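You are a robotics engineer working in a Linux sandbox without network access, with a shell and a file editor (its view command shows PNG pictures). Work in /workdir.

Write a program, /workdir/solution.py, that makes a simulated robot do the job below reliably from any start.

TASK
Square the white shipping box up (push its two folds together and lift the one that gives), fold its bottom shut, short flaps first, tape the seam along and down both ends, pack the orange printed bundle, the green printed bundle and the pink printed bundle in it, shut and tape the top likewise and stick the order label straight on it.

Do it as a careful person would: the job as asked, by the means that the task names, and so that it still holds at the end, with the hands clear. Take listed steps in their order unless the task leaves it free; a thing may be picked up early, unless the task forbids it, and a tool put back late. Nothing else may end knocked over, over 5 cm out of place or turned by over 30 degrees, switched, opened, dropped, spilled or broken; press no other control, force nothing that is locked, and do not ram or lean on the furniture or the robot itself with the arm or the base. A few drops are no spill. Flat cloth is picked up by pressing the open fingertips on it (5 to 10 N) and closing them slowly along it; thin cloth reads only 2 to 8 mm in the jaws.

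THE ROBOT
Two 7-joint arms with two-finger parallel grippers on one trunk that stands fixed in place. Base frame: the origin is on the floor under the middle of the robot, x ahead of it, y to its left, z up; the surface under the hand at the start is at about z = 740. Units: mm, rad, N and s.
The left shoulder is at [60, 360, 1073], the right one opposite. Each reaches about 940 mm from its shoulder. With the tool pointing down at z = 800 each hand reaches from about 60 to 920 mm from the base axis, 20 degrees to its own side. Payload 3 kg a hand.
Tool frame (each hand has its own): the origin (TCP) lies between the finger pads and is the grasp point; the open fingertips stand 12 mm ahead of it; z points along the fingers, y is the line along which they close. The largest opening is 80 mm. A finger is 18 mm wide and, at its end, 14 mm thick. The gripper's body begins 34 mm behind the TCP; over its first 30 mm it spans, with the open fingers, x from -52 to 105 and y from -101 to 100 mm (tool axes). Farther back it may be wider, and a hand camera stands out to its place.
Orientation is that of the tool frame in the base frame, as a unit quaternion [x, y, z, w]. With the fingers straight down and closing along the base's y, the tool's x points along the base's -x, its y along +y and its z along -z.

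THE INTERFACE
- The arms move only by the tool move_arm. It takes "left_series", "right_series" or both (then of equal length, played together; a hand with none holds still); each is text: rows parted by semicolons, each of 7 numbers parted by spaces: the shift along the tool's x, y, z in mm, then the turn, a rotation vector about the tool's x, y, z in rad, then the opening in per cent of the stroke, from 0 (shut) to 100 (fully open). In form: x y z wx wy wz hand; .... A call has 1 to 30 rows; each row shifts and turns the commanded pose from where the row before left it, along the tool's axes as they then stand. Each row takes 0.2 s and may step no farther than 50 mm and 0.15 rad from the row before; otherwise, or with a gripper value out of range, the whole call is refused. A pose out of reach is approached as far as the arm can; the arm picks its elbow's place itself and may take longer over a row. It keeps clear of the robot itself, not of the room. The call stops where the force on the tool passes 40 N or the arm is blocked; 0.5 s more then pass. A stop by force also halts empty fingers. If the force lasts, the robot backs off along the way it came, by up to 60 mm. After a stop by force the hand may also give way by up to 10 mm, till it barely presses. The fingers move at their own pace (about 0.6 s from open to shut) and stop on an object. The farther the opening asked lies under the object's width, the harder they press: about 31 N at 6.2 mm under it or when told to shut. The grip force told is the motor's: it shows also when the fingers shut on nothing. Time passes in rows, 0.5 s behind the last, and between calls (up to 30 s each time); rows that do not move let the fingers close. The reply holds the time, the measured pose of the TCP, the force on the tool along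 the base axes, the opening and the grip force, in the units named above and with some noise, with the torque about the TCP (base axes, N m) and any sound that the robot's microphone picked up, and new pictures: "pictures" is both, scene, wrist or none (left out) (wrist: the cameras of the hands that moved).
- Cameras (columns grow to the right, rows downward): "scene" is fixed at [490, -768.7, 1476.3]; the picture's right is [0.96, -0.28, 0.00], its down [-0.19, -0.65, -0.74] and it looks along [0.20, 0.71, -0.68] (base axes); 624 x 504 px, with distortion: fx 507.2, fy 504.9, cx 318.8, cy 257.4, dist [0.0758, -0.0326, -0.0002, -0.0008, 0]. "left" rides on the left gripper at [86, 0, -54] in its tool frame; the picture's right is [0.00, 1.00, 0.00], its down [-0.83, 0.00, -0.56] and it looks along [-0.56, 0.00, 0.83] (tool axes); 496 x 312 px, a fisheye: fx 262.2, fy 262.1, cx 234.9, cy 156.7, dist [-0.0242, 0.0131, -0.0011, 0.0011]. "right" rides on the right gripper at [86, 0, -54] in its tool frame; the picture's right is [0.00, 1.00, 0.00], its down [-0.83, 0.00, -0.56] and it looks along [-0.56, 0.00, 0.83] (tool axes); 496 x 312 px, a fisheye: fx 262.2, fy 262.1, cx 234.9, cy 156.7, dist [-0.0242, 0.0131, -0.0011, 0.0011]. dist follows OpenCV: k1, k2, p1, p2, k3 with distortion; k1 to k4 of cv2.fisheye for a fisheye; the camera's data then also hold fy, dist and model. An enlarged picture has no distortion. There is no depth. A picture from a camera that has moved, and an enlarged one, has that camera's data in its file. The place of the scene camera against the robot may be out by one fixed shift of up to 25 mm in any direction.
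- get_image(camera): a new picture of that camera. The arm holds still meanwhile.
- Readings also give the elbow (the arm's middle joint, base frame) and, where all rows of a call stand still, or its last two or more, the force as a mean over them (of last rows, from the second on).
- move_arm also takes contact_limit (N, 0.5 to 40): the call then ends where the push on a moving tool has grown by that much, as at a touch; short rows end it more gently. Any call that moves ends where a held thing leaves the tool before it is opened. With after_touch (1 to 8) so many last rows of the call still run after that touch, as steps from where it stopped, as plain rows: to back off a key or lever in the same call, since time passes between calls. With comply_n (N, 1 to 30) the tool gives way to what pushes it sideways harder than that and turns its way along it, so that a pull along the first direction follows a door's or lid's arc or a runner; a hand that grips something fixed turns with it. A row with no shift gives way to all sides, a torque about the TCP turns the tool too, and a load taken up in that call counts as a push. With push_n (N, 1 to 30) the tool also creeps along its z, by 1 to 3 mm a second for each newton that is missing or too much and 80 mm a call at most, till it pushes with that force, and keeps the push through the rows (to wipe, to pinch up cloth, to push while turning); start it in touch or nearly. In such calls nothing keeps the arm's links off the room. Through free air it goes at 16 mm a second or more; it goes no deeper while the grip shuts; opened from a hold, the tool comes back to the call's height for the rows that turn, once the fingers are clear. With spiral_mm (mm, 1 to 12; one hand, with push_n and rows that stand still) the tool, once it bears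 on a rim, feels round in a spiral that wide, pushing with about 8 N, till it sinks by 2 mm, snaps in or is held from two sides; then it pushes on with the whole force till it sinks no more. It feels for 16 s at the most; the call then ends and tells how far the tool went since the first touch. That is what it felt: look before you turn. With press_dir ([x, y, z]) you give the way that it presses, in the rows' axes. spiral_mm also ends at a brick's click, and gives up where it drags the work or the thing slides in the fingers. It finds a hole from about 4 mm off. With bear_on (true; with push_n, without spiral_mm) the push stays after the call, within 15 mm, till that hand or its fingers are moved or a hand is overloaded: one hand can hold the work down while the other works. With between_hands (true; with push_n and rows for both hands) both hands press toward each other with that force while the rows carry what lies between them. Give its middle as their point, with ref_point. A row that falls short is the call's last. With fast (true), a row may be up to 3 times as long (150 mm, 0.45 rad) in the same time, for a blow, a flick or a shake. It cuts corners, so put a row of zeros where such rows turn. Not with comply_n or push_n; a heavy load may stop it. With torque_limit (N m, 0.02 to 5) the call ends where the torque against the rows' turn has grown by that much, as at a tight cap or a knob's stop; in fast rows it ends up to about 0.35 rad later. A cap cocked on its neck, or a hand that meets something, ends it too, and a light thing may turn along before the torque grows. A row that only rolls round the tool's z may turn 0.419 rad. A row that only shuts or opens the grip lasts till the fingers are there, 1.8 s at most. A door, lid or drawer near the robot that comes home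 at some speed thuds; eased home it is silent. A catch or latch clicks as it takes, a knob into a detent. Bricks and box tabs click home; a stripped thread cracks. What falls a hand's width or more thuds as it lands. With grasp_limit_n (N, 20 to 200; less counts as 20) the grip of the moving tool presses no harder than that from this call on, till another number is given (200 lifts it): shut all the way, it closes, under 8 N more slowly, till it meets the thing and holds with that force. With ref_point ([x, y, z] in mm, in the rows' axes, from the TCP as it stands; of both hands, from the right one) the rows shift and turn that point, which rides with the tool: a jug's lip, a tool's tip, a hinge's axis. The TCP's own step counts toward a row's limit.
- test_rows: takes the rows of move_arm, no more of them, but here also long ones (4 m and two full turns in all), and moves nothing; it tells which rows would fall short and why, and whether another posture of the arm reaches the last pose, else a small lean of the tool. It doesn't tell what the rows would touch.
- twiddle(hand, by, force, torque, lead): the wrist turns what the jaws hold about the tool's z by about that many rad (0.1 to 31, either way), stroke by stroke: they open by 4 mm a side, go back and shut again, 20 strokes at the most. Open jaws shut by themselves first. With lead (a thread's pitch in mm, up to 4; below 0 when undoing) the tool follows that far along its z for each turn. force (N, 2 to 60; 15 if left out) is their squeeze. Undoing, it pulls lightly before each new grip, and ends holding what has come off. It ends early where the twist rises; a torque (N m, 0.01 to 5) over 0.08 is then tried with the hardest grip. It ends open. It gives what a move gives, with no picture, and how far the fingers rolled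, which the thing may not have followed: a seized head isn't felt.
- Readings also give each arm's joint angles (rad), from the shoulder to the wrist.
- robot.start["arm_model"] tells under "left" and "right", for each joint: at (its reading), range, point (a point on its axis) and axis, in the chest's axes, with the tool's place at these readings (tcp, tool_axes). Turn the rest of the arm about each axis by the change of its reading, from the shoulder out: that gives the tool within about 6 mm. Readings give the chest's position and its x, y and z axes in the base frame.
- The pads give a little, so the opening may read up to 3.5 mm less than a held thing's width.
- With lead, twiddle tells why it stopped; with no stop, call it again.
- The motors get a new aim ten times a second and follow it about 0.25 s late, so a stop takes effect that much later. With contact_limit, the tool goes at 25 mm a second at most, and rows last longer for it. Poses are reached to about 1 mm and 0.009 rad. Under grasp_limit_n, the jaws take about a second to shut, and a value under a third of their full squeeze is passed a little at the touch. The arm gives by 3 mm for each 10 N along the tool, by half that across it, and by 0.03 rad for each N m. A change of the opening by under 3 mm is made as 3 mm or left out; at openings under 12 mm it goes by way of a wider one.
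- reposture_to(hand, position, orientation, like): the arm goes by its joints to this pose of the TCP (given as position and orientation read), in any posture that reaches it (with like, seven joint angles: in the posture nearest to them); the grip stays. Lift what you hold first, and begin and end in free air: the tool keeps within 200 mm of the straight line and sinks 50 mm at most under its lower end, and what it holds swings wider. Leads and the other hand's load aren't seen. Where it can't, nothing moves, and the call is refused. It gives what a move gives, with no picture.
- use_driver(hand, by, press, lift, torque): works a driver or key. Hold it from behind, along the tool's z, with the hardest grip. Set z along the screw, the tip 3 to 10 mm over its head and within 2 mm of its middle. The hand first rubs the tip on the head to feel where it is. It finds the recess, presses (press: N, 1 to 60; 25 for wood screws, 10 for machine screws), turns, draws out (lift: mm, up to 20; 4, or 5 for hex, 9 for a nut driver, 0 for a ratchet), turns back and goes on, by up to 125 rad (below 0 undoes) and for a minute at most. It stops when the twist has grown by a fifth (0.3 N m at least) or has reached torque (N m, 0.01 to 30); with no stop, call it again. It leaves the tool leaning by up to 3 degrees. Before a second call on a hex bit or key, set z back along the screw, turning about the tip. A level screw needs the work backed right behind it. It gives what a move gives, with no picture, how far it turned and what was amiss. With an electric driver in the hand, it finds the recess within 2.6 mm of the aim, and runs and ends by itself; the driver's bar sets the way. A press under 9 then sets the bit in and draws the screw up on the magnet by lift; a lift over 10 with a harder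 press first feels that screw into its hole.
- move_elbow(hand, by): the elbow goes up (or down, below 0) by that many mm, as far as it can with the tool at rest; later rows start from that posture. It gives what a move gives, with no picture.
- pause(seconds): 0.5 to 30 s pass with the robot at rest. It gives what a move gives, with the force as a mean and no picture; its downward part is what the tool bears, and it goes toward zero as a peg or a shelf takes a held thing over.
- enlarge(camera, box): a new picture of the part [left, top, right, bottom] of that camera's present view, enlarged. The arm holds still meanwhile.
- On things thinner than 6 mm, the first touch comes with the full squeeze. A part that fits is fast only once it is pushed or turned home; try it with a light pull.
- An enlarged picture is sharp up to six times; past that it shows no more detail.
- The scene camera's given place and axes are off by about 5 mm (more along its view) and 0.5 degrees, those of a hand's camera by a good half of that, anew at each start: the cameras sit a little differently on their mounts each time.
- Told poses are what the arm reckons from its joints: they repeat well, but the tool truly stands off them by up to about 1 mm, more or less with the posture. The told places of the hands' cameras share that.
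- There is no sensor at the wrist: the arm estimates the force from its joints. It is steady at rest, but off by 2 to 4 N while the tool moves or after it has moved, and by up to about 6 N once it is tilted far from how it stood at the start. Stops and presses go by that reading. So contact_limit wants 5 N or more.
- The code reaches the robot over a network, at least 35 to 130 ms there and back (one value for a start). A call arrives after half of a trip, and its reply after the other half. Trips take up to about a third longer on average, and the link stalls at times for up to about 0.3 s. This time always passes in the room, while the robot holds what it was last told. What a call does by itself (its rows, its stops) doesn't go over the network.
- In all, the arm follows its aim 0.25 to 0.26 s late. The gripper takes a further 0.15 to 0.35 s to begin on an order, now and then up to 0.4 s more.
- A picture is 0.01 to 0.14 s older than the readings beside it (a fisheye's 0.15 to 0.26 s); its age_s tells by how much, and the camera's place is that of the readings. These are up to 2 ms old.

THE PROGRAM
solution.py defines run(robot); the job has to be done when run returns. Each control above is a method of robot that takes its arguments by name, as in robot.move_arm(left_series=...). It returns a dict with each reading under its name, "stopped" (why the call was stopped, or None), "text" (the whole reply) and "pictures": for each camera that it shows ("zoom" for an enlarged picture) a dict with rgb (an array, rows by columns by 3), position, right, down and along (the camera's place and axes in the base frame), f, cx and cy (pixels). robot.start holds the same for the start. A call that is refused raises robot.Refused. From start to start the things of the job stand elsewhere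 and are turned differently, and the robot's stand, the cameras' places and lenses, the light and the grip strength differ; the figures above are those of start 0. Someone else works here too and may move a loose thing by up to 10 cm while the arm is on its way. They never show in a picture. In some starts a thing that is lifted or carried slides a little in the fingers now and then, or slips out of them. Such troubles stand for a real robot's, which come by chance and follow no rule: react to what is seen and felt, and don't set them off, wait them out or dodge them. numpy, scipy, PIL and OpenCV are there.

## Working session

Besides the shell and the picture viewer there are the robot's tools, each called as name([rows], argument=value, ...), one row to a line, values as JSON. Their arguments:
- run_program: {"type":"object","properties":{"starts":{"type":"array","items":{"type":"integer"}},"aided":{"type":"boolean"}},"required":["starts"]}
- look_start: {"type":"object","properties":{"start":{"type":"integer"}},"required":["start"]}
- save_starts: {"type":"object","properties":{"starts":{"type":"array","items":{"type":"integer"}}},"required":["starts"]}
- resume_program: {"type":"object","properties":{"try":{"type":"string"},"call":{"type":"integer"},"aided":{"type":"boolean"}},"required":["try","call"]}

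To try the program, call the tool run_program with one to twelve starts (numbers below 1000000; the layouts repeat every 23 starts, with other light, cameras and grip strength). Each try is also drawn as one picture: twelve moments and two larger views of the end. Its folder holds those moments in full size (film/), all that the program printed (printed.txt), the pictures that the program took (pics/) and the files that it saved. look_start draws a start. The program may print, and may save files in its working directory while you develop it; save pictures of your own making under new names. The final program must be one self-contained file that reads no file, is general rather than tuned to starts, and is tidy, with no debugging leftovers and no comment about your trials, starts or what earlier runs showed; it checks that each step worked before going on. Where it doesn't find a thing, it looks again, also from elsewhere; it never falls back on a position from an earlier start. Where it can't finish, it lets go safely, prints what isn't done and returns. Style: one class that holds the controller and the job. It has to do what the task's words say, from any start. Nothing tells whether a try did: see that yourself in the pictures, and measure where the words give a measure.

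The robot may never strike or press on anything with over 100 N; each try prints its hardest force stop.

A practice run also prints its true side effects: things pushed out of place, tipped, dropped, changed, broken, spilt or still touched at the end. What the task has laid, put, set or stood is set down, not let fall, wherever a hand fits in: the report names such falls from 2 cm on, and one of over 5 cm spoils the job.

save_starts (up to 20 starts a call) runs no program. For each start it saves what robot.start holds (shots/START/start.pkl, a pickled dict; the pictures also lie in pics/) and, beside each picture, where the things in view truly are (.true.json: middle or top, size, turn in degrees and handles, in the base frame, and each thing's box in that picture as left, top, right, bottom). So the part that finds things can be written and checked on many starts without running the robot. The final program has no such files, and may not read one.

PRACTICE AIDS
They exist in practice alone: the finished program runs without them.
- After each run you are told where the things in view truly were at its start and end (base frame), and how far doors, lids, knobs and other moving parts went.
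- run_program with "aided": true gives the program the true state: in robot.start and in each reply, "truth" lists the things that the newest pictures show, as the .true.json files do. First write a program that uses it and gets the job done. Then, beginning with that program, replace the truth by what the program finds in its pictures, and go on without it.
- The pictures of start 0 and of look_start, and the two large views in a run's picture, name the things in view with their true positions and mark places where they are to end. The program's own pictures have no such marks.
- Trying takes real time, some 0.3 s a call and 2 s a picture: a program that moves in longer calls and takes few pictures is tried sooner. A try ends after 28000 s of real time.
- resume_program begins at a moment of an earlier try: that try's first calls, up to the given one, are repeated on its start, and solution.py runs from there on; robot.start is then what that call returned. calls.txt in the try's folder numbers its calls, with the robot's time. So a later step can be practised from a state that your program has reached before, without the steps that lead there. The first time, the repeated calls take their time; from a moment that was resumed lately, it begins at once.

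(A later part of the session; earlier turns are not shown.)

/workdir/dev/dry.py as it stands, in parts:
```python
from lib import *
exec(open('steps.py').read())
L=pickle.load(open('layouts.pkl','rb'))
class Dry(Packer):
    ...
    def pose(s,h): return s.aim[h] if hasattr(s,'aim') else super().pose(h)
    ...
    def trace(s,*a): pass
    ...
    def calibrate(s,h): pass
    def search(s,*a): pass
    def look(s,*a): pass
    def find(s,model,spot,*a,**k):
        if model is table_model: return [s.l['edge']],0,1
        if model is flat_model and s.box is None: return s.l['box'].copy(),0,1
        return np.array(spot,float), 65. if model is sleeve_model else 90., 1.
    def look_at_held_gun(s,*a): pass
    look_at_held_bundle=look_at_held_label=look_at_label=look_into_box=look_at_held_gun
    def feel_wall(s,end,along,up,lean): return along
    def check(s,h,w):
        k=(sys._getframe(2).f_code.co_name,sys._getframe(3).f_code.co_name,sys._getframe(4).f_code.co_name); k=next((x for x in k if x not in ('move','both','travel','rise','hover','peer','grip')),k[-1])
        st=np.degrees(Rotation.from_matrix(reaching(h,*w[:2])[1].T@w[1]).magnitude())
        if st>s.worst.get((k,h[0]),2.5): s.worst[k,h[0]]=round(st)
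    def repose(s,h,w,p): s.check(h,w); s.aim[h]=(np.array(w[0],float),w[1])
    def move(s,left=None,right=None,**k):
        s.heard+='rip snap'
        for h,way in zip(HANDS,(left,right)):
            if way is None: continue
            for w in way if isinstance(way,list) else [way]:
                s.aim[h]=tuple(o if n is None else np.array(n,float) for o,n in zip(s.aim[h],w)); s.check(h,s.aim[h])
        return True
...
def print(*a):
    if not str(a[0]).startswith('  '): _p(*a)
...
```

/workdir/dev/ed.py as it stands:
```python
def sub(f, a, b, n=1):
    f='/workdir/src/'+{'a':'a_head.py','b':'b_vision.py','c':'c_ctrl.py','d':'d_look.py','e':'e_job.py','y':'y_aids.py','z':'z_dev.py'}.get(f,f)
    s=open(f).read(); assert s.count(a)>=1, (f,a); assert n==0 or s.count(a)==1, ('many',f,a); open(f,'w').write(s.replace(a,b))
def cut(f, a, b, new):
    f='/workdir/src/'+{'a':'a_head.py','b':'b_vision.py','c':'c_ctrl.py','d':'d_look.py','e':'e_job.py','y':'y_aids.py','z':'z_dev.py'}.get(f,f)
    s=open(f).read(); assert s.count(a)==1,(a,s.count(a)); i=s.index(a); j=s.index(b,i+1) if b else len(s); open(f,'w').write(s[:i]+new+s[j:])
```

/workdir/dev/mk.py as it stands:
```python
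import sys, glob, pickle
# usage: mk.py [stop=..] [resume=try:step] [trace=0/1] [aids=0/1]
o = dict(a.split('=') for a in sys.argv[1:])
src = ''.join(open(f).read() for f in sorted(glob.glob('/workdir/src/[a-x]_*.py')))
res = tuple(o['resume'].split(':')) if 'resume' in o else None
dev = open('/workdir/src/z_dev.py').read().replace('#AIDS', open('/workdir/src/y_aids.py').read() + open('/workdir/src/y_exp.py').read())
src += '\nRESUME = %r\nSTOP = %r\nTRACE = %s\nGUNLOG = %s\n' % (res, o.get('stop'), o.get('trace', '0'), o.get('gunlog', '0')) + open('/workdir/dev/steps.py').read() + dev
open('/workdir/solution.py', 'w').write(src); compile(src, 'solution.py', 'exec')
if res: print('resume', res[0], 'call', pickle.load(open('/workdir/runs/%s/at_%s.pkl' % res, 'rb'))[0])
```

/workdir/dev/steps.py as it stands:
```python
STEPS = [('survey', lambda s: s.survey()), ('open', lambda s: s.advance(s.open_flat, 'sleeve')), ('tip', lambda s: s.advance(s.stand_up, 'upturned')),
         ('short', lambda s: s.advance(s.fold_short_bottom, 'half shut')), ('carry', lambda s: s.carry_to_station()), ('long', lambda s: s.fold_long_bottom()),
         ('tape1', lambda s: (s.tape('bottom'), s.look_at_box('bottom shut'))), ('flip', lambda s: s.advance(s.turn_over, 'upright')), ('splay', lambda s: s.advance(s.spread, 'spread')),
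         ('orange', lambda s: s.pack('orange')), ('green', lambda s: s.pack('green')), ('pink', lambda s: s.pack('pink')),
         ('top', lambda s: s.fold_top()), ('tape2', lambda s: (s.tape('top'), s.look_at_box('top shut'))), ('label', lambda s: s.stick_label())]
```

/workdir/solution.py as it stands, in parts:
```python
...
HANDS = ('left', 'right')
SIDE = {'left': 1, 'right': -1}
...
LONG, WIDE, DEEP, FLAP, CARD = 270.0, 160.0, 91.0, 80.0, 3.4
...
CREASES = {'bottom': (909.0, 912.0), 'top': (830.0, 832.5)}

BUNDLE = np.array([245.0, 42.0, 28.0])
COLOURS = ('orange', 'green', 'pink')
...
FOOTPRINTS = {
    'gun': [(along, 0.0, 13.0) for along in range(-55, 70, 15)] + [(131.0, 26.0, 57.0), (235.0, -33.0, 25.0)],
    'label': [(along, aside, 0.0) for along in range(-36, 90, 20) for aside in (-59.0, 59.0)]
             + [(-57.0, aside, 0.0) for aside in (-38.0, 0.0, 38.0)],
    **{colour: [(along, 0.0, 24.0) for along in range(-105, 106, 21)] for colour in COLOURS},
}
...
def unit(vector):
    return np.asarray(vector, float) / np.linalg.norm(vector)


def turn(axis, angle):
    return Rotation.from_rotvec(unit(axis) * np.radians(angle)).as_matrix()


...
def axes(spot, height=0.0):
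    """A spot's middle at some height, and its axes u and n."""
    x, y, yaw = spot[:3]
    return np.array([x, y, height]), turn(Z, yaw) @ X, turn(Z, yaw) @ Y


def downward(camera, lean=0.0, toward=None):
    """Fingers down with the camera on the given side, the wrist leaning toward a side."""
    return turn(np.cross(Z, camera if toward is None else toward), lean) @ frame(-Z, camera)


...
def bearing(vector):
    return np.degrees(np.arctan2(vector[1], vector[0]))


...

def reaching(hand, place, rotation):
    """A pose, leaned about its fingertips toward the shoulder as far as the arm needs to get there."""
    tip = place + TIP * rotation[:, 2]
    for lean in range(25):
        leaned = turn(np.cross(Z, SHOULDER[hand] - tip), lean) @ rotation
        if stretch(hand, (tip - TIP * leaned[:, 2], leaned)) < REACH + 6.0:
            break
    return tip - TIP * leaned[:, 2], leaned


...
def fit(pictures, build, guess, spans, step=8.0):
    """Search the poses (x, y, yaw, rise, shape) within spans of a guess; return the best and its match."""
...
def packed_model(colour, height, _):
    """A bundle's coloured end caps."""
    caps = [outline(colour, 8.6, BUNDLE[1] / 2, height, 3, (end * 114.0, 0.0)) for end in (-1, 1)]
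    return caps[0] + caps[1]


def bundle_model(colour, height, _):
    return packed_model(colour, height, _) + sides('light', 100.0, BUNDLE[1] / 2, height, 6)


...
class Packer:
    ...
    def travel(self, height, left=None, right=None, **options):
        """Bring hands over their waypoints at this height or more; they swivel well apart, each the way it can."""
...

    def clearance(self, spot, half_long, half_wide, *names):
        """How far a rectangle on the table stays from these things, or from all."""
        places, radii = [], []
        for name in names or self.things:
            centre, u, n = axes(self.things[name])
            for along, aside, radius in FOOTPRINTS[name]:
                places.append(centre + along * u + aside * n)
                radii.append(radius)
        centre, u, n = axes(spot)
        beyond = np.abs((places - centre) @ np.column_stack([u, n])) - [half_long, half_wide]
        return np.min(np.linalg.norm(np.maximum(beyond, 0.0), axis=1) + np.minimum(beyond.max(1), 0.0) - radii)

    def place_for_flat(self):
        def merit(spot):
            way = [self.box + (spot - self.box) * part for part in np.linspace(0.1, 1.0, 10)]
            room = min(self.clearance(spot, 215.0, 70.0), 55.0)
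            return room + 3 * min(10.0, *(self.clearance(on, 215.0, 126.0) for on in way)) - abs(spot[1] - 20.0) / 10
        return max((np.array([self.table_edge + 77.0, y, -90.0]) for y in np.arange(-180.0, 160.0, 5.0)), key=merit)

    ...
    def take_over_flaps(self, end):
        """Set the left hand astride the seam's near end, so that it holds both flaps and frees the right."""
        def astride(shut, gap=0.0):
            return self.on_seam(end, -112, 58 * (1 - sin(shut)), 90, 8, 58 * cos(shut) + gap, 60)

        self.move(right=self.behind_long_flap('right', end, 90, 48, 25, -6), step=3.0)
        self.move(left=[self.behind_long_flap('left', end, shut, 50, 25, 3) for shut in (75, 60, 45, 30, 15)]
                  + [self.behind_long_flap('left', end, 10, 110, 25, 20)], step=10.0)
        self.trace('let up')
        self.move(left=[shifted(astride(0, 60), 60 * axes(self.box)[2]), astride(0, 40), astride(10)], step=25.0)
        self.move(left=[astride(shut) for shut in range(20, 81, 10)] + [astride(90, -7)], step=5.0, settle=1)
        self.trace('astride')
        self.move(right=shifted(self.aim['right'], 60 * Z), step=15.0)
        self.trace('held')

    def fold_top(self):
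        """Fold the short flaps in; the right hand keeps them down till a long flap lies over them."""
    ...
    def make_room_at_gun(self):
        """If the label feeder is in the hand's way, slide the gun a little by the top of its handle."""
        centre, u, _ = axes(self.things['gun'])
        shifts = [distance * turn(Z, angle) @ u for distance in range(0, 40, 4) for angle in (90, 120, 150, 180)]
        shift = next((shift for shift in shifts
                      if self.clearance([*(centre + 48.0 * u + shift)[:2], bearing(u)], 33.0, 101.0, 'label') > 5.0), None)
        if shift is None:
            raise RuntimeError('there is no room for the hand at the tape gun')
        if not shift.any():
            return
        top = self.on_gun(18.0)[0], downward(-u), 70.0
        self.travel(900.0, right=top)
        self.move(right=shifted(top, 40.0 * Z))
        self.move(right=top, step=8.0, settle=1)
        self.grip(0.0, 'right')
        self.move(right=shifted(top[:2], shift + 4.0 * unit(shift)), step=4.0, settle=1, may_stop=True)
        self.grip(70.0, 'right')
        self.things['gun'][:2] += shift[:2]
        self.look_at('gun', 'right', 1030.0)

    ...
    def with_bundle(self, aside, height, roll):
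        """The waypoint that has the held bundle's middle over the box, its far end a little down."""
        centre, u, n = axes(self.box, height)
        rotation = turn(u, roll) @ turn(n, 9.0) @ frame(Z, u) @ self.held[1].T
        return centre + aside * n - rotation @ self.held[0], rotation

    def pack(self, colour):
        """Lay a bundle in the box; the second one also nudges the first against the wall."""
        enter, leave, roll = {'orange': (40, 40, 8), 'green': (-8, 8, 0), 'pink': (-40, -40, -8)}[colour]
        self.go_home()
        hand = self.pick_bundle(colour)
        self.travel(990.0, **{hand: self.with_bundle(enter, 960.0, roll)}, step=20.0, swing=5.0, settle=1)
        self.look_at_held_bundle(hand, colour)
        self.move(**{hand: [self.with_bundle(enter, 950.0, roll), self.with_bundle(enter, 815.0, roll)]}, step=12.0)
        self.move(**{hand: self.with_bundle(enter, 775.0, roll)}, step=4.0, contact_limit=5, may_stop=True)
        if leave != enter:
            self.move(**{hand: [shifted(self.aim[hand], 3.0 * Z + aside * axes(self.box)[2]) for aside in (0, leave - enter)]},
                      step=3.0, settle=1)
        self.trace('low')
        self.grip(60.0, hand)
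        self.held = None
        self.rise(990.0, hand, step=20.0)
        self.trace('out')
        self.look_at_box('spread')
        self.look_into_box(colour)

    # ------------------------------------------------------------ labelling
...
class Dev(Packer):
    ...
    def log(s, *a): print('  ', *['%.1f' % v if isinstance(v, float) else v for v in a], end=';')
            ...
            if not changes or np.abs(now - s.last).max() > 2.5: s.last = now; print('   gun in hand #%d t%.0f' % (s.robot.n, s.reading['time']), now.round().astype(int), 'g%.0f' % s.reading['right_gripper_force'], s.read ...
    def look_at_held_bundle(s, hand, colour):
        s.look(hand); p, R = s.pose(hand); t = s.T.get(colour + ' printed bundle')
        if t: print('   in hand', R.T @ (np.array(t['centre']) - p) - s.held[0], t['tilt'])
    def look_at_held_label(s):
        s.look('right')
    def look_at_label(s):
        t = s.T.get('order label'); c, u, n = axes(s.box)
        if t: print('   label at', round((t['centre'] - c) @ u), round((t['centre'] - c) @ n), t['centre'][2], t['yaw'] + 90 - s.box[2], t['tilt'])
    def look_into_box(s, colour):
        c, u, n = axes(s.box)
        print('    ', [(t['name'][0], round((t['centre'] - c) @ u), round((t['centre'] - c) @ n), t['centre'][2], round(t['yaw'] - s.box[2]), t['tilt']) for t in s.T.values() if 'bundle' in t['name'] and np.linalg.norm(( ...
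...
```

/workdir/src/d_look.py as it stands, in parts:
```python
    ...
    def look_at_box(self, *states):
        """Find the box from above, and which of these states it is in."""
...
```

```bash
cd /workdir/dev; python3 - <<'E'
from ed import *
# clearance against given things
cut('e',"    def clearance(self, spot","    def place_for_flat","")
sub('a','''def reaching(''','''def clearance(spot, half_long, half_wide, things):
    """How far a rectangle on the table stays from things, given by their names and spots."""
    places, radii = [], []
    for name, where in things.items():
        centre, u, n = axes(where)
        places += [centre + along * u + aside * n for along, aside, _ in FOOTPRINTS[name]]
        radii += [radius for _, _, radius in FOOTPRINTS[name]]
    centre, u, n = axes(spot)
    beyond = np.abs((places - centre) @ np.column_stack([u, n])) - [half_long, half_wide]
    return np.min(np.linalg.norm(np.maximum(beyond, 0.0), axis=1) + np.minimum(beyond.max(1), 0.0) - radii)


def reaching(''')
sub('a',"""    **{colour: [(along, 0.0, 24.0)""","""    'box': [(along, aside, 20.0) for along in range(-120, 121, 30) for aside in range(-140, 141, 35)],
    **{colour: [(along, 0.0, 22.0)""")
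sub('e',"self.clearance(spot, 215.0, 70.0)","clearance(spot, 215.0, 70.0, self.things)")
sub('e',"self.clearance(on, 215.0, 126.0)","clearance(on, 215.0, 126.0, self.things)")
sub('e',"""        shift = next((shift for shift in shifts
                      if self.clearance([*(centre + 48.0 * u + shift)[:2], bearing(u)], 33.0, 101.0, 'label') > 5.0), None)
""","""        feeder = {'label': self.things['label']}
        shift = next((shift for shift in shifts
                      if clearance([*(centre + 48.0 * u + shift)[:2], bearing(u)], 33.0, 101.0, feeder) > 3.0), None)
""")
sub('e',"shift + 4.0 * unit(shift)","shift + 2.0 * unit(shift)")
sub('e',"""        self.trace('held')
""","""        self.trace('held')
        self.look_at_held_flaps(end)
""")
sub('b','''def bundle_model(''','''def held_model(colour, pitch):
    """The caps of a bundle about its own middle, its far end tipped down by pitch."""
    return [(tone, points @ turn(Y, pitch).T, turn(Y, pitch) @ inward)
            for tone, points, inward in packed_model(colour, BUNDLE[2] / 2, None)]


def bundle_model(''')
open('../src/d_look.py','a').write('''    def look_at_held_flaps(self, end):
        """See that the long flaps lie shut under the left hand, and where the box now stands."""
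        centre, u, n = axes(self.box, CREASES[end][1] + 190.0)
        self.move(right=(centre + 55.0 * u - 85.0 * n, downward(-n)), settle=1)
        self.look('right')
        spot, _, quality = self.find(shut_model, self.box, (25.0, 25.0, 8.0), 6.0, (CREASES[end][1] + CARD / 2, 0.0))
        self.log('held flaps', quality, spot - self.box)
        if quality < 0.45:
            raise RuntimeError('the long flaps are not shut')
        self.box = spot

    def sees_tape(self, end):
        quality = self.find(tape_model, self.box, (0.0, 12.0, 4.0), 4.0, (CREASES[end][1] + CARD / 2, 0.0))[2]
        self.log('tape', quality)
        return quality > 0.75

    def sees_packed(self, colour):
        model = partial(packed_model, colour, FLOOR + BUNDLE[2])
        spot, _, quality = self.find(model, self.box, (30.0, 60.0, 12.0), 6.0, (0.0, 0.0))
        self.log('packed', quality)
        return quality > 0.35

    def look_at_held_bundle(self, hand, colour):
        """Let the other hand see how the bundle sits in the fingers, and where the box stands under it."""
        watcher = HANDS[hand == 'left']
        centre, _, n = axes(self.box, 1130.0)
        out = SIDE[watcher] * n
        self.travel(1130.0, **{watcher: (centre + 215.0 * out, downward(out, 12.0))}, settle=1)
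        self.look(watcher)
        spot, _, quality = self.find(spread_model, self.box, (110.0, 110.0, 16.0), 10.0, (self.corner, 0.0))
        self.log('box', quality, spot - self.box)
        if quality > 0.5 and np.linalg.norm((spot - self.box)[:2]) > 6.0:
            self.box = spot
        place, rotation = self.pose(hand)
        middle, lying, picture = place + rotation @ self.held[0], rotation @ self.held[1], self.pictures[0]
        seen = {**picture, 'position': (picture['position'] - middle) @ lying,
                **{axis: picture[axis] @ lying for axis in ('right', 'down', 'along')}}
        (along, _, _, rise, pitch), quality = fit([seen], partial(held_model, colour), np.zeros(5), (60.0, 0.0, 0.0, 36.0, 24.0), 6.0)
        self.log('held', quality, along, rise, pitch)
        if quality < 0.35:
            raise RuntimeError('the %s bundle is not seen in the hand' % colour)
        self.held = self.held[0] + self.held[1] @ [along, 0.0, rise], self.held[1] @ turn(Y, pitch)

''')
sub('a',"BUNDLE = np","FLOOR = 748.0\n\nBUNDLE = np")
sub('a',"832.5)}\n\nFLOOR","832.5)}\nFLOOR")
sub('e',"        self.look_into_box(colour)\n","        self.sees_packed(colour)\n        self.look_into_box(colour)\n")
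sub('e',"""        self.move(**{hand: [self.with_bundle(enter, 950.0, roll), self.with_bundle(enter, 815.0, roll)]}, step=12.0)
""","""        self.move(**{hand: self.with_bundle(enter, 950.0, roll)}, step=12.0, swing=4.0)
        self.move(**{hand: self.with_bundle(enter, 775.0, roll)}, step=4.0, contact_limit=5, may_stop=True)
""")
sub('e',"""        self.move(**{hand: self.with_bundle(enter, 775.0, roll)}, step=4.0, contact_limit=5, may_stop=True)
        self.move(**{hand: self.with_bundle(enter, 775.0, roll)}, step=4.0, contact_limit=5, may_stop=True)
""","""        self.move(**{hand: self.with_bundle(enter, 815.0, roll)}, step=12.0)
        self.move(**{hand: self.with_bundle(enter, 775.0, roll)}, step=4.0, contact_limit=5, may_stop=True)
""")
cut('y',"    def look_at_held_bundle(s","    def look_at_held_label","""    def look_at_held_bundle(s, hand, colour):
        h = s.held
        try: super().look_at_held_bundle(hand, colour)
        finally:
            p, R = s.pose(hand); t = s.T.get(colour + ' printed bundle')
            if t: print(' true slip', h[1].T @ (R.T @ (np.array(t['centre']) - p) - h[0]), t['tilt'])
""")
s=open('steps.py').read().replace("s.look_at_box('bottom shut'))","s.look_at_box('bottom shut'), s.sees_tape('bottom'))").replace("s.look_at_box('top shut'))","s.look_at_box('top shut'), s.sees_tape('top'))"); open('steps.py','w').write(s)
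s=open('dry.py').read().replace("look_at_held_bundle=","look_at_held_bundle=sees_packed="); open('dry.py','w').write(s)
E
python3 dry.py | head -3; cd ..; python3 dev/mk.py gunlog=1; python3 -m pyflakes solution.py 2>&1 | head
```

```text
0 [655. -50.] [-20.  -1.]
1 [ 655. -127.] look_at_box:l3 fold_long_bottom:l3 [0. 0.]
2 [655. -50.] [0. 0.]
python3.13: No module named pyflakes
```

run_program(starts=[0,10], aided=true)

```text
start 0: the program ran to its end; ended at 367 s after 162 calls; force stops 0; side effects: order box back bottom is still touched; order box front bottom is still touched; tape gun is still touched; picture: runs/065_start0/film.png
truly, at the start (base frame, mm): white shipping box middle [703.0, 70.0, 742.0], turned -90.0 degrees; orange printed bundle middle [728.0, 265.0, 754.0], turned 1.0 degrees; white shipping box inside top [663.0, 70.0, 823.0], turned -90.0 degrees; green printed bundle middle [734.0, 340.0, 754.0], turned -1.0 degrees; pink printed bundle middle [692.0, 502.0, 754.0], turned 147.0 degrees; order label middle [773.0, -465.0, 815.0], turned -90.0 degrees; white shipping box right bottom flap middle [621.0, -145.0, 745.0], turned to -0.0 degrees (shut 90.0, open 0.0); white shipping box right wall middle [703.0, -145.0, 745.0], turned to 2.0 degrees (shut 90.0, open 0.0); red tape gun middle [742.0, -326.0, 769.0], turned 2.0 degrees; white shipping box back bottom flap middle [617.0, -90.0, 751.0], turned to 0.0 degrees (shut 90.0, open 0.0); white shipping box back wall middle [703.0, -90.0, 751.0], turned to 178.0 degrees (shut 90.0, open 0.0); white shipping box right top flap middle [785.0, -145.0, 745.0], turned to -0.0 degrees (shut 90.0, open 0.0); white shipping box back top flap middle [789.0, -90.0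, 751.0], turned to 0.0 degrees (shut 90.0, open 0.0); white shipping box left bottom flap middle [621.0, 125.0, 748.0], turned to 0.0 degrees (shut 90.0, open 0.0); label feeder middle [799.0, -465.0, 777.0], turned -90.0 degrees; white shipping box left wall middle [703.0, 125.0, 748.0], turned to 2.0 degrees (shut 90.0, open 0.0)
truly, at the end (base frame, mm): white shipping box middle [265.0, -105.0, 116.0], turned 177.0 degrees; orange printed bundle middle [728.0, 265.0, 754.0], turned 1.0 degrees; white shipping box inside top [247.0, -23.0, 82.0], turned 177.0 degrees; green printed bundle middle [734.0, 340.0, 754.0], turned -1.0 degrees; pink printed bundle middle [692.0, 502.0, 754.0], turned 147.0 degrees; order label middle [773.0, -465.0, 815.0], turned -90.0 degrees; red tape gun middle [475.0, 15.0, 1016.0], turned -20.0 degrees; box leaflet middle [1042.0, -10.0, 873.0], turned -90.0 degrees
truly, parts that move: white shipping box right bottom flap turns from 90 (shut) to 0 (open) degrees: -0 at the start, -0 to 154.9 on the way, 94.3 at the end; white shipping box right wall turns from 90 (shut) to 0 (open) degrees: 2 at the start, 2 to 135 on the way, 89 at the end; white shipping box back bottom flap turns from 90 (shut) to 0 (open) degrees: 0 at the start, 0 to 90.5 on the way, 90.5 at the end; white shipping box back wall turns from 90 (shut) to 0 (open) degrees: 178 at the start, 45 to 178 on the way, 91 at the end; white shipping box right top flap turns from 90 (shut) to 0 (open) degrees: -0 at the start, -0 to -0 on the way, -0 at the end; white shipping box back top flap turns from 90 (shut) to 0 (open) degrees: 0 at the start, -0.4 to 0.6 on the way, -0.1 at the end; white shipping box left bottom flap turns from 90 (shut) to 0 (open)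 degrees: 0 at the start, 0 to 154.9 on the way, 94.3 at the end; white shipping box left wall turns from 90 (shut) to 0 (open) degrees: 2 at the start, 2 to 135 on the way, 89 at the end
== survey 0
   search v3 0.85 0.99 0.83 0.78 0.64 e[ 0 -2  1] e[ 3 -2  0] e[-2 -1  0] e[-1 -2  0] e[ 0 -1 -1]
   flat v4 0.98 [705.5  -8.9 -90. ] d[5 2 0] c0  
== open 11
   flat v5 0.82 [605.1 -29.2 -90. ] d[0 1 0] c0  
   sleeve v6 0.67 0.38 [605.6 -23.8 -90.2] d[  0 -10   0] c76 77.3 
== tip 33
   upturned v7 0.63 0.34 [629.4  -8.2 -90.2] d[4 2 0] c92 89.6 
== short 48
   half shut v8 0.86 0.43 [629.4  -6.2 -89.8] d[0 2 0] c0 89.3 
== carry 56
   half shut v9 0.90 [658.8 -51.2 -20. ] d[ 4 -1  0] c0 89.2 
== long 68
   held flaps 0.7 [ 1.  -0.8  0.7];== tape1 79
   gun v11 1.00 [ 649. -348.    3.] 
   gun v12 1.00 [ 630. -341.    3.] 
   gun in hand #99 t297 [-1  0  0 -1 -1 -1] g31 [0.17, -0.39, -0.46] [-2.7 -1.8 -8.1] [ 834 -110 1136]
   far wall 2.4 -18;   top 2.8;  ?? call 135 right [ 5.5 -3.3  8.1] 4.5 deg [ 8.2 -3.5  9.4] ''
   gun in hand #136 t330 [  1 -16  -1  -7   7  -1] g31 [0.18, -2.61, -0.68] [ 8.2 -3.5  9.4] [ 787  -96 1098]
  !! thud at 137
   gun in hand #138 t335 [ 1  0  0  2 -1 -1] g31 [0.19, -0.51, -0.43] [-2.5 -1.4 -7. ] [ 783  -93 1088]
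FAILED the tape gun does not meet the box [('<lambda>', 1233), ('tape', 1027), ('feel_wall', 978)]
failed #161 t=367 L[693 5 923] f[-1.4 0.2 -1.7] w16 j0.4,1.0,-1.8 R[ 438 30 1024] f[-2.2 -1. -8.5] w22 j2.8,0.9,-0.6
      BOX[265, -105, 116] y177 t91
[[0.051, 0.759, 0.445, 1.484, 0.379, 0.955, -1.751], [-0.279, -0.18, 1.035, 2.597, 2.772, 0.857, -0.607]]

start 10: the program ran to its end; ended at 299 s after 103 calls; force stops 0; side effects: order box back bottom is still touched; order box front bottom is still touched; picture: runs/065_start10/film.png
truly, at the start (base frame, mm): orange printed bundle middle [744.0, 346.0, 754.0], turned -174.0 degrees; white shipping box inside top [689.0, 150.0, 823.0], turned -99.0 degrees; green printed bundle middle [785.0, 444.0, 754.0], turned -1.0 degrees; pink printed bundle middle [719.0, 562.0, 754.0], turned 160.0 degrees; order label middle [756.0, -412.0, 815.0], turned -81.0 degrees; white shipping box back bottom flap middle [617.0, -1.0, 751.0], turned to 0.0 degrees (shut 90.0, open 0.0); white shipping box back wall middle [702.0, -15.0, 751.0], turned to 178.0 degrees (shut 90.0, open 0.0); white shipping box back top flap middle [787.0, -28.0, 751.0], turned to 0.0 degrees (shut 90.0, open 0.0); red tape gun middle [779.0, -245.0, 769.0], turned 5.0 degrees; white shipping box front bottom flap middle [642.0, 157.0, 742.0], turned to 0.0 degrees (shut 90.0, open 0.0); white shipping box left bottom flap middle [655.0, 211.0, 748.0], turned to 0.0 degrees (shut 90.0, open 0.0)
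truly, at the end (base frame, mm): white shipping box middle [631.0, -103.0, 866.0], turned -18.0 degrees; orange printed bundle middle [744.0, 346.0, 754.0], turned -174.0 degrees; white shipping box inside top [657.0, -25.0, 906.0], turned -18.0 degrees; green printed bundle middle [785.0, 444.0, 754.0], turned -1.0 degrees; pink printed bundle middle [719.0, 562.0, 754.0], turned 160.0 degrees; order label middle [756.0, -412.0, 815.0], turned -81.0 degrees; white shipping box left bottom flap middle [567.0, 3.0, 904.0], turned to 95.7 degrees (shut 90.0, open 0.0); white shipping box left wall middle [529.0, 17.0, 866.0], turned to 88.2 degrees (shut 90.0, open 0.0); red tape gun middle [771.0, -224.0, 769.0], turned 6.0 degrees; white shipping box front bottom flap middle [644.0, -65.0, 914.0], turned to 87.1 degrees (shut 90.0, open 0.0); white shipping box back bottom flap middle [674.0, 12.0, 914.0], turned to 86.9 degrees (shut 90.0, open 0.0); white shipping box left top flap middle [529.0, 17.0, 784.0], turned to 0.0 degrees (shut 90.0, open 0.0); white shipping box back wall middle [687.0, 51.0, 866.0], turned to 91.8 degrees (shut 90.0, open 0.0); label feeder middle [782.0, -408.0, 777.0], turned -81.0 degrees; white shipping box right wall middle [789.0, -69.0, 866.0], turned to 88.2 degrees (shut 90.0, open 0.0); white shipping box front top flap middle [631.0, -102.0, 780.0], turned to 1.6 degrees (shut 90.0, open 0.0)
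truly, parts that move: white shipping box back bottom flap turns from 90 (shut) to 0 (open) degrees: 0 at the start, -0.5 to 90.4 on the way, 86.9 at the end; white shipping box back wall turns from 90 (shut) to 0 (open) degrees: 178 at the start, 45 to 178 on the way, 91.8 at the end; white shipping box back top flap turns from 90 (shut) to 0 (open) degrees: 0 at the start, 0 to 0.4 on the way, -0 at the end; white shipping box front bottom flap turns from 90 (shut) to 0 (open) degrees: 0 at the start, 0 to 90.5 on the way, 87.1 at the end; white shipping box left bottom flap turns from 90 (shut) to 0 (open) degrees: 0 at the start, 0 to 157.2 on the way, 95.7 at the end; white shipping box left wall turns from 90 (shut) to 0 (open) degrees: 2 at the start, 2 to 135 on the way, 88.2 at the end; white shipping box left top flap turns from 90 (shut) to 0 (open) degrees: 0 at the start, 0 to 0 on the way, 0 at the end; white shipping box front top flap turns from 90 (shut) to 0 (open) degrees: 0 at the start, 0 to 2.4 on the way, 1.6 at the end
== survey 0
   search v3 0.81 1.00 0.79 0.71 0.71 [ 685. -270.    6.] e[-3  1 -1] e[1 0 0] e[1 0 0] e[2 0 0]
   flat v4 0.93 [715.9  62.9 -99.5] d[ 1 -2  0] c0  
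== open 11
   flat v5 0.79 [607.1  40.8 -89.8] d[2 1 0] c0  
   flat v6 0.80 [605.4  20.  -90.1] d[0 0 0] c0  
   sleeve v7 0.74 0.33 [605.9  28.2 -90.1] d[ 0 -7  0] c63 64.0 
== tip 41
   upturned v8 0.61 0.30 [626.6  -4.5 -89.9] d[1 6 0] c89 89.4 
== short 56
   half shut v9 0.79 0.44 [626.6  -3.2 -89.9] d[0 1 0] c0 89.7 
== carry 64
   half shut v10 0.85 [656.8 -28.2 -20.2] d[ 2 -1  0] c0 89.4 
== long 76
   held flaps 0.7 [-1.5 -3.   0.9];== tape1 87
   gun v12 1.00 [ 685. -270.    5.] 
   gun v13 1.00 [ 683. -248.    6.] 
  !! call 102 stopped in row 6 (right hand): the held thing left the tool; the commanded pose is now the measured one []
FAILED stopped in row 6 (right hand): the held thing left the tool; the commanded pose is now the measured one [('<lambda>', 1233), ('tape', 1009), ('fetch_gun', 951), ('move', 1269), ('move', 444)]
failed #102 t=299 L[551 10 931] f[-1. 1.3 7.4] w49 j-0.1,0.6,0.3 R[ 740 -241 834] f[ 1.5 1.8 -2.1] w0 j0.1,0.4,0.0
      BOX[631, -103, 866] y-18 t90 Bw=92 bbf=87 fbf=87 ftf=2 lbf=96 ltf=0 lw=88 rw=88
[[0.543, 0.288, 0.082, 2.119, -0.11, 0.597, 0.349], [0.264, 0.663, -0.091, 1.848, 0.08, 0.375, 0.026]]
```

```bash
cd /workdir; ls; wc -l src/*.py dev/*.py; ls runs | tail -8
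```

```text
dev
pics
runs
shots
solution.py
src
start0
   147 src/a_head.py
   223 src/b_vision.py
   145 src/c_ctrl.py
   138 src/d_look.py
   572 src/e_job.py
    48 src/y_aids.py
     0 src/y_exp.py
    70 src/z_dev.py
   276 dev/base.py
    23 dev/c1.py
    42 dev/dry.py
    17 dev/e1.py
     6 dev/ed.py
    14 dev/k1.py
    35 dev/k2.py
    26 dev/k3.py
    28 dev/lay.py
    63 dev/lib.py
     9 dev/mk.py
    14 dev/mont.py
    12 dev/pk.py
     5 dev/steps.py
    13 dev/t1.py
     9 dev/t10.py
     4 dev/t11.py
     6 dev/t12.py
    12 dev/t13.py
    10 dev/t14.py
     6 dev/t2.py
    13 dev/t3.py
    16 dev/t4.py
    13 dev/t5.py
    10 dev/t6.py
    13 dev/t7.py
    26 dev/t8.py
    13 dev/t9.py
  2077 total
064_start1
064_start10
064_start16
064_start3
064_start5
064_start8
065_start0
065_start10
```

```bash
cd /workdir; cat src/a_head.py src/c_ctrl.py
```

```text
"""Erect, tape, pack, seal and label a shipping box with two arms.

Lengths are in mm and angles in degrees. A spot is (x, y, yaw) on the table; its
axes are u (along the thing) and n (to the left of u). A hand's pose is (place of
the TCP, rotation matrix), and a waypoint is a pose with the opening in per cent.
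"""
from functools import partial

import cv2
import numpy as np
from scipy.spatial.transform import Rotation

X, Y, Z = np.eye(3)
HANDS = ('left', 'right')
SIDE = {'left': 1, 'right': -1}
TABLE = 740.0
SHOULDER = {'left': np.array([60.0, 360.0, 1073.0]), 'right': np.array([60.0, -360.0, 1073.0])}
WRIST, REACH, APART = 210.0, 790.0, 270.0

# The hand, in its own axes.
TIP, FINGER_HALF, FINGER_THICK = 12.0, 9.0, 14.0

# The box: lengths between its creases, and outer half sizes.
LONG, WIDE, DEEP, FLAP, CARD = 270.0, 160.0, 91.0, 80.0, 3.4
HALF_LONG, HALF_WIDE = 138.5, 83.4
# Heights of the short and the long flaps' creases, upside down and upright.
CREASES = {'bottom': (909.0, 912.0), 'top': (830.0, 832.5)}
FLOOR = 748.0

BUNDLE = np.array([245.0, 42.0, 28.0])
COLOURS = ('orange', 'green', 'pink')

# The tape gun as it lies, from the middle of its handle.
GUN_HEIGHT = 769.0
GUN_GRIP, GUN_LEAN = np.array([57.0, 0.0, -2.0]), 15.0
ROLLER, ROLLER_RADIUS = np.array([235.0, -33.0, 0.0]), 12.0
TAPE_END = 58.0

LABEL = np.array([114.0, 76.0])
LABEL_HEIGHT = 815.0

# What each thing covers of the table, as discs (along, aside, radius); the label's includes its feeder.
FOOTPRINTS = {
    'gun': [(along, 0.0, 13.0) for along in range(-55, 70, 15)] + [(131.0, 26.0, 57.0), (235.0, -33.0, 25.0)],
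    'label': [(along, aside, 0.0) for along in range(-36, 90, 20) for aside in (-59.0, 59.0)]
             + [(-57.0, aside, 0.0) for aside in (-38.0, 0.0, 38.0)],
    'box': [(along, aside, 20.0) for along in range(-120, 121, 30) for aside in range(-140, 141, 35)],
    **{colour: [(along, 0.0, 22.0) for along in range(-105, 106, 21)] for colour in COLOURS},
}

# Joint angles that the arms keep near to in each kind of work.
POSTURES = {
    'home': {'left': [-0.06, -0.25, -0.06, 2.2, 0.0, 1.2, -0.12],
             'right': [0.06, -0.25, 0.06, 2.2, 0.0, 1.2, 0.12]},
    'tip': {'left': [-0.18, -0.11, 0.09, 2.36, 1.59, 1.22, -0.17],
            'right': [0.17, -0.11, -0.3, 2.35, 1.54, 1.22, -0.17]},
    'turn': {'left': [0.09, 0.6, -0.06, 1.4, 1.25, 1.7, -2.04],
             'right': [0.14, 0.0, -0.3, 2.3, 1.45, 1.3, -2.26]},
}


def unit(vector):
    return np.asarray(vector, float) / np.linalg.norm(vector)


def turn(axis, angle):
    return Rotation.from_rotvec(unit(axis) * np.radians(angle)).as_matrix()


def cos(angle):
    return np.cos(np.radians(angle))


def sin(angle):
    return np.sin(np.radians(angle))


def frame(z, x):
    """The rotation whose z axis is z and whose x axis is nearest to x."""
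    z = unit(z)
    x = unit(x - z * (x @ z))
    return np.column_stack([x, np.cross(z, x), z])


def axes(spot, height=0.0):
    """A spot's middle at some height, and its axes u and n."""
    x, y, yaw = spot[:3]
    return np.array([x, y, height]), turn(Z, yaw) @ X, turn(Z, yaw) @ Y


def downward(camera, lean=0.0, toward=None):
    """Fingers down with the camera on the given side, the wrist leaning toward a side."""
    return turn(np.cross(Z, camera if toward is None else toward), lean) @ frame(-Z, camera)


def resting(point, normal, rotation, opening=0.0):
    """The waypoint at which the fingertips just touch a face around a point."""
    across = FINGER_THICK + 0.4 * opening
    lift = FINGER_HALF * abs(rotation[:, 0] @ normal) + across * abs(rotation[:, 1] @ normal)
    return point + lift * normal - TIP * rotation[:, 2], rotation, opening


def shifted(waypoint, shift):
    return (waypoint[0] + shift, *waypoint[1:])


def raised(waypoint, height):
    return shifted(waypoint, max(0.0, height - waypoint[0][2]) * Z)


def bearing(vector):
    return np.degrees(np.arctan2(vector[1], vector[0]))


def stretch(hand, waypoint):
    """How far the wrist is from the shoulder."""
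    return np.linalg.norm(waypoint[0] - WRIST * waypoint[1][:, 2] - SHOULDER[hand])


def clearance(spot, half_long, half_wide, things):
    """How far a rectangle on the table stays from things, given by their names and spots."""
    places, radii = [], []
    for name, where in things.items():
        centre, u, n = axes(where)
        places += [centre + along * u + aside * n for along, aside, _ in FOOTPRINTS[name]]
        radii += [radius for _, _, radius in FOOTPRINTS[name]]
    centre, u, n = axes(spot)
    beyond = np.abs((places - centre) @ np.column_stack([u, n])) - [half_long, half_wide]
    return np.min(np.linalg.norm(np.maximum(beyond, 0.0), axis=1) + np.minimum(beyond.max(1), 0.0) - radii)


def reaching(hand, place, rotation):
    """A pose, leaned about its fingertips toward the shoulder as far as the arm needs to get there."""
    tip = place + TIP * rotation[:, 2]
    for lean in range(25):
        leaned = turn(np.cross(Z, SHOULDER[hand] - tip), lean) @ rotation
        if stretch(hand, (tip - TIP * leaned[:, 2], leaned)) < REACH + 6.0:
            break
    return tip - TIP * leaned[:, 2], leaned


def last_joint(hand, waypoint):
    """About where the last joint stands with the fingers down; it runs from -209 to 119."""
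    angle = bearing(-waypoint[1][:, 0]) - bearing(waypoint[0] - SHOULDER[hand])
    return (SIDE[hand] * angle + 225.0) % 360.0 - 225.0


class Packer:
    """Drives the robot through the job. A step that cannot be done raises RuntimeError."""

    def __init__(self, robot):
        self.robot = robot
        self.reading = dict(robot.start)
        self.aim = {hand: self.pose(hand) for hand in HANDS}
        self.opening = {hand: 100.0 for hand in HANDS}
        self.heard = ''
        self.mounts = {hand: np.zeros(3) for hand in HANDS}
        self.pictures = []
        self.things = {}
        self.table_edge = None
        self.box = None
        self.corner = None
        self.state = 'flat'
        self.station = None
        self.held = None

    # ------------------------------------------------------------ controller

    def pose(self, hand):
        return (np.array(self.reading[hand + '_position'], float),
                Rotation.from_quat(self.reading[hand + '_orientation']).as_matrix())

    def force(self, hand):
        return np.array(self.reading[hand + '_contact_force'], float)

    def width(self, hand):
        return self.reading[hand + '_width']

    def note(self, reply):
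        self.reading.update(reply)
        self.heard += str(reply.get('heard') or '')
        return reply

    def move(self, left=None, right=None, step=45.0, swing=8.0, settle=0, may_stop=False, **options):
        """Play waypoints with one hand or both in step; tell whether they got to the end.

        A waypoint may be short or hold None for what stays as it is. No row goes
        farther than step or turns more than swing; settle rows stand still at the end.
        """
        ways = {hand: way if isinstance(way, list) else [way]
                for hand, way in zip(HANDS, (left, right)) if way is not None}
        tracks = {hand: [(*self.aim[hand], self.opening[hand])] for hand in ways}
        for index in range(max(map(len, ways.values()))):
            legs, count = {}, 1
            for hand, way in ways.items():
                start, given = tracks[hand][-1], (*way[min(index, len(way) - 1)], None, None)
                place, rotation, opening = (old if new is None else new for old, new in zip(start, given))
                place, rotation = reaching(hand, np.asarray(place, float), rotation)
                shift = place - start[0]
                spin = Rotation.from_matrix(start[1].T @ rotation).as_rotvec()
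                legs[hand] = start, shift, spin, opening
                rows = max(np.linalg.norm(shift) / step, np.degrees(np.linalg.norm(spin)) / swing)
                count = max(count, int(np.ceil(rows)))
            for hand, (start, shift, spin, opening) in legs.items():
                tracks[hand] += [(start[0] + shift * part,
                                  start[1] @ Rotation.from_rotvec(spin * part).as_matrix(), opening)
                                 for part in np.arange(1, count + 1) / count]
        for track in tracks.values():
            track += [track[-1]] * settle
        total = len(track)
        for first in range(0, total - 1, 30):
            parts = {hand: track[first:first + 31] for hand, track in tracks.items()}
            series = {hand + '_series': self.rows(part) for hand, part in parts.items()}
            reply = self.note(self.robot.move_arm(**series, **options))
            for hand, part in parts.items():
                self.aim[hand], self.opening[hand] = part[-1][:2], part[-1][2]
            why = reply['stopped'] or ('a pose is out of reach' if 'out of reach' in reply['text'] else None)
            if why:
                self.aim.update({hand: self.pose(hand) for hand in (HANDS if reply['stopped'] else ways)})
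                if not may_stop:
                    raise RuntimeError(why)
                return False
        return True

    @staticmethod
    def rows(track):
        return '; '.join(
            '%.3f %.3f %.3f %.6f %.6f %.6f %.1f' % (
                *(before.T @ (place - origin)), *Rotation.from_matrix(before.T @ rotation).as_rotvec(), opening)
            for (origin, before, _), (place, rotation, opening) in zip(track, track[1:]))

    def both(self, waypoint, stages, **options):
        """Move both hands through waypoint(hand, *stage) for each stage."""
        return self.move(*([waypoint(hand, *stage) for stage in stages] for hand in HANDS), **options)

    def grip(self, opening, *hands):
        self.move(**{hand: (None, None, opening) for hand in hands}, settle=4, may_stop=True)

    def rise(self, height, *hands, **options):
        """Take hands straight up to at least this height."""
        self.move(**{hand: raised(self.aim[hand], height) for hand in hands or HANDS}, **options)

    def travel(self, height, left=None, right=None, **options):
        """Bring hands over their waypoints at this height or more; they swivel well apart, each the way it can."""
        goals = {hand: raised(goal, height) for hand, goal in zip(HANDS, (left, right)) if goal is not None}
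        starts = {hand: raised(self.aim[hand], height) if hand in goals else self.aim[hand] for hand in HANDS}
        joints = {hand: (last_joint(hand, starts[hand]), last_joint(hand, goal)) for hand, goal in goals.items()}
        ways = {hand: [starts[hand]] for hand in goals}
        if max(abs(first - last) for first, last in joints.values()) > 25.0:
            for part in 0.0, 0.5, 1.0:
                places = {hand: start[0] + part * (goals.get(hand, start)[0] - start[0]) for hand, start in starts.items()}
                gap = places['left'] - places['right']
                lack = max(0.0, np.sqrt(max(0.0, APART ** 2 - gap[0] ** 2)) - gap[1]) / len(goals)
                for hand, goal in goals.items():
                    heading = bearing(places[hand] - SHOULDER[hand]) + SIDE[hand] * np.mean(joints[hand])
                    rotation = {0.0: starts[hand][1], 0.5: downward(turn(Z, heading) @ -X), 1.0: goal[1]}[part]
                    ways[hand].append((places[hand] + SIDE[hand] * lack * Y, rotation))
        self.move(**{hand: way + [goals[hand]] for hand, way in ways.items()}, **options)
        self.true_up(*goals)

    def true_up(self, *hands):
        """In free air, take out what the reckoned aim has drifted from the pose that the arm tells."""
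        for hand in hands:
            (place, rotation), (aimed_place, aimed) = self.pose(hand), self.aim[hand]
            error = Rotation.from_matrix(aimed.T @ rotation).as_rotvec()
            if np.linalg.norm(place - aimed_place) > 1.5 or np.linalg.norm(error) > 0.012:
                self.aim[hand] = place, aimed @ Rotation.from_rotvec(0.6 * error).as_matrix()

    def wait(self, seconds):
        self.note(self.robot.pause(seconds=seconds))

    def repose(self, hand, waypoint, posture):
        place, rotation = reaching(hand, *waypoint[:2])
        self.note(self.robot.reposture_to(hand=hand, position=place.tolist(), like=POSTURES[posture][hand],
                                          orientation=Rotation.from_matrix(rotation).as_quat().tolist()))
        self.aim[hand] = self.pose(hand)

    def go_home(self, *hands):
        hands = hands or HANDS
        self.rise(1100.0, *hands, may_stop=True)
        for hand in hands:
            self.repose(hand, (np.array([520.0, 300.0 * SIDE[hand], 1130.0]), downward(-X)), 'home')

    def hover(self, centre, side, apart, height):
        """Hold both hands above a thing, their cameras looking in from two sides."""
        self.travel(height, *((centre + SIDE[hand] * apart * side, downward(SIDE[hand] * side)) for hand in HANDS),
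                    settle=1)

    def peer(self, hand, centre, height):
        """Hold one hand where its camera has a thing on the table in full view."""
        self.travel(height, **{hand: (centre - 50.0 * X, downward(-X))}, settle=1)
```

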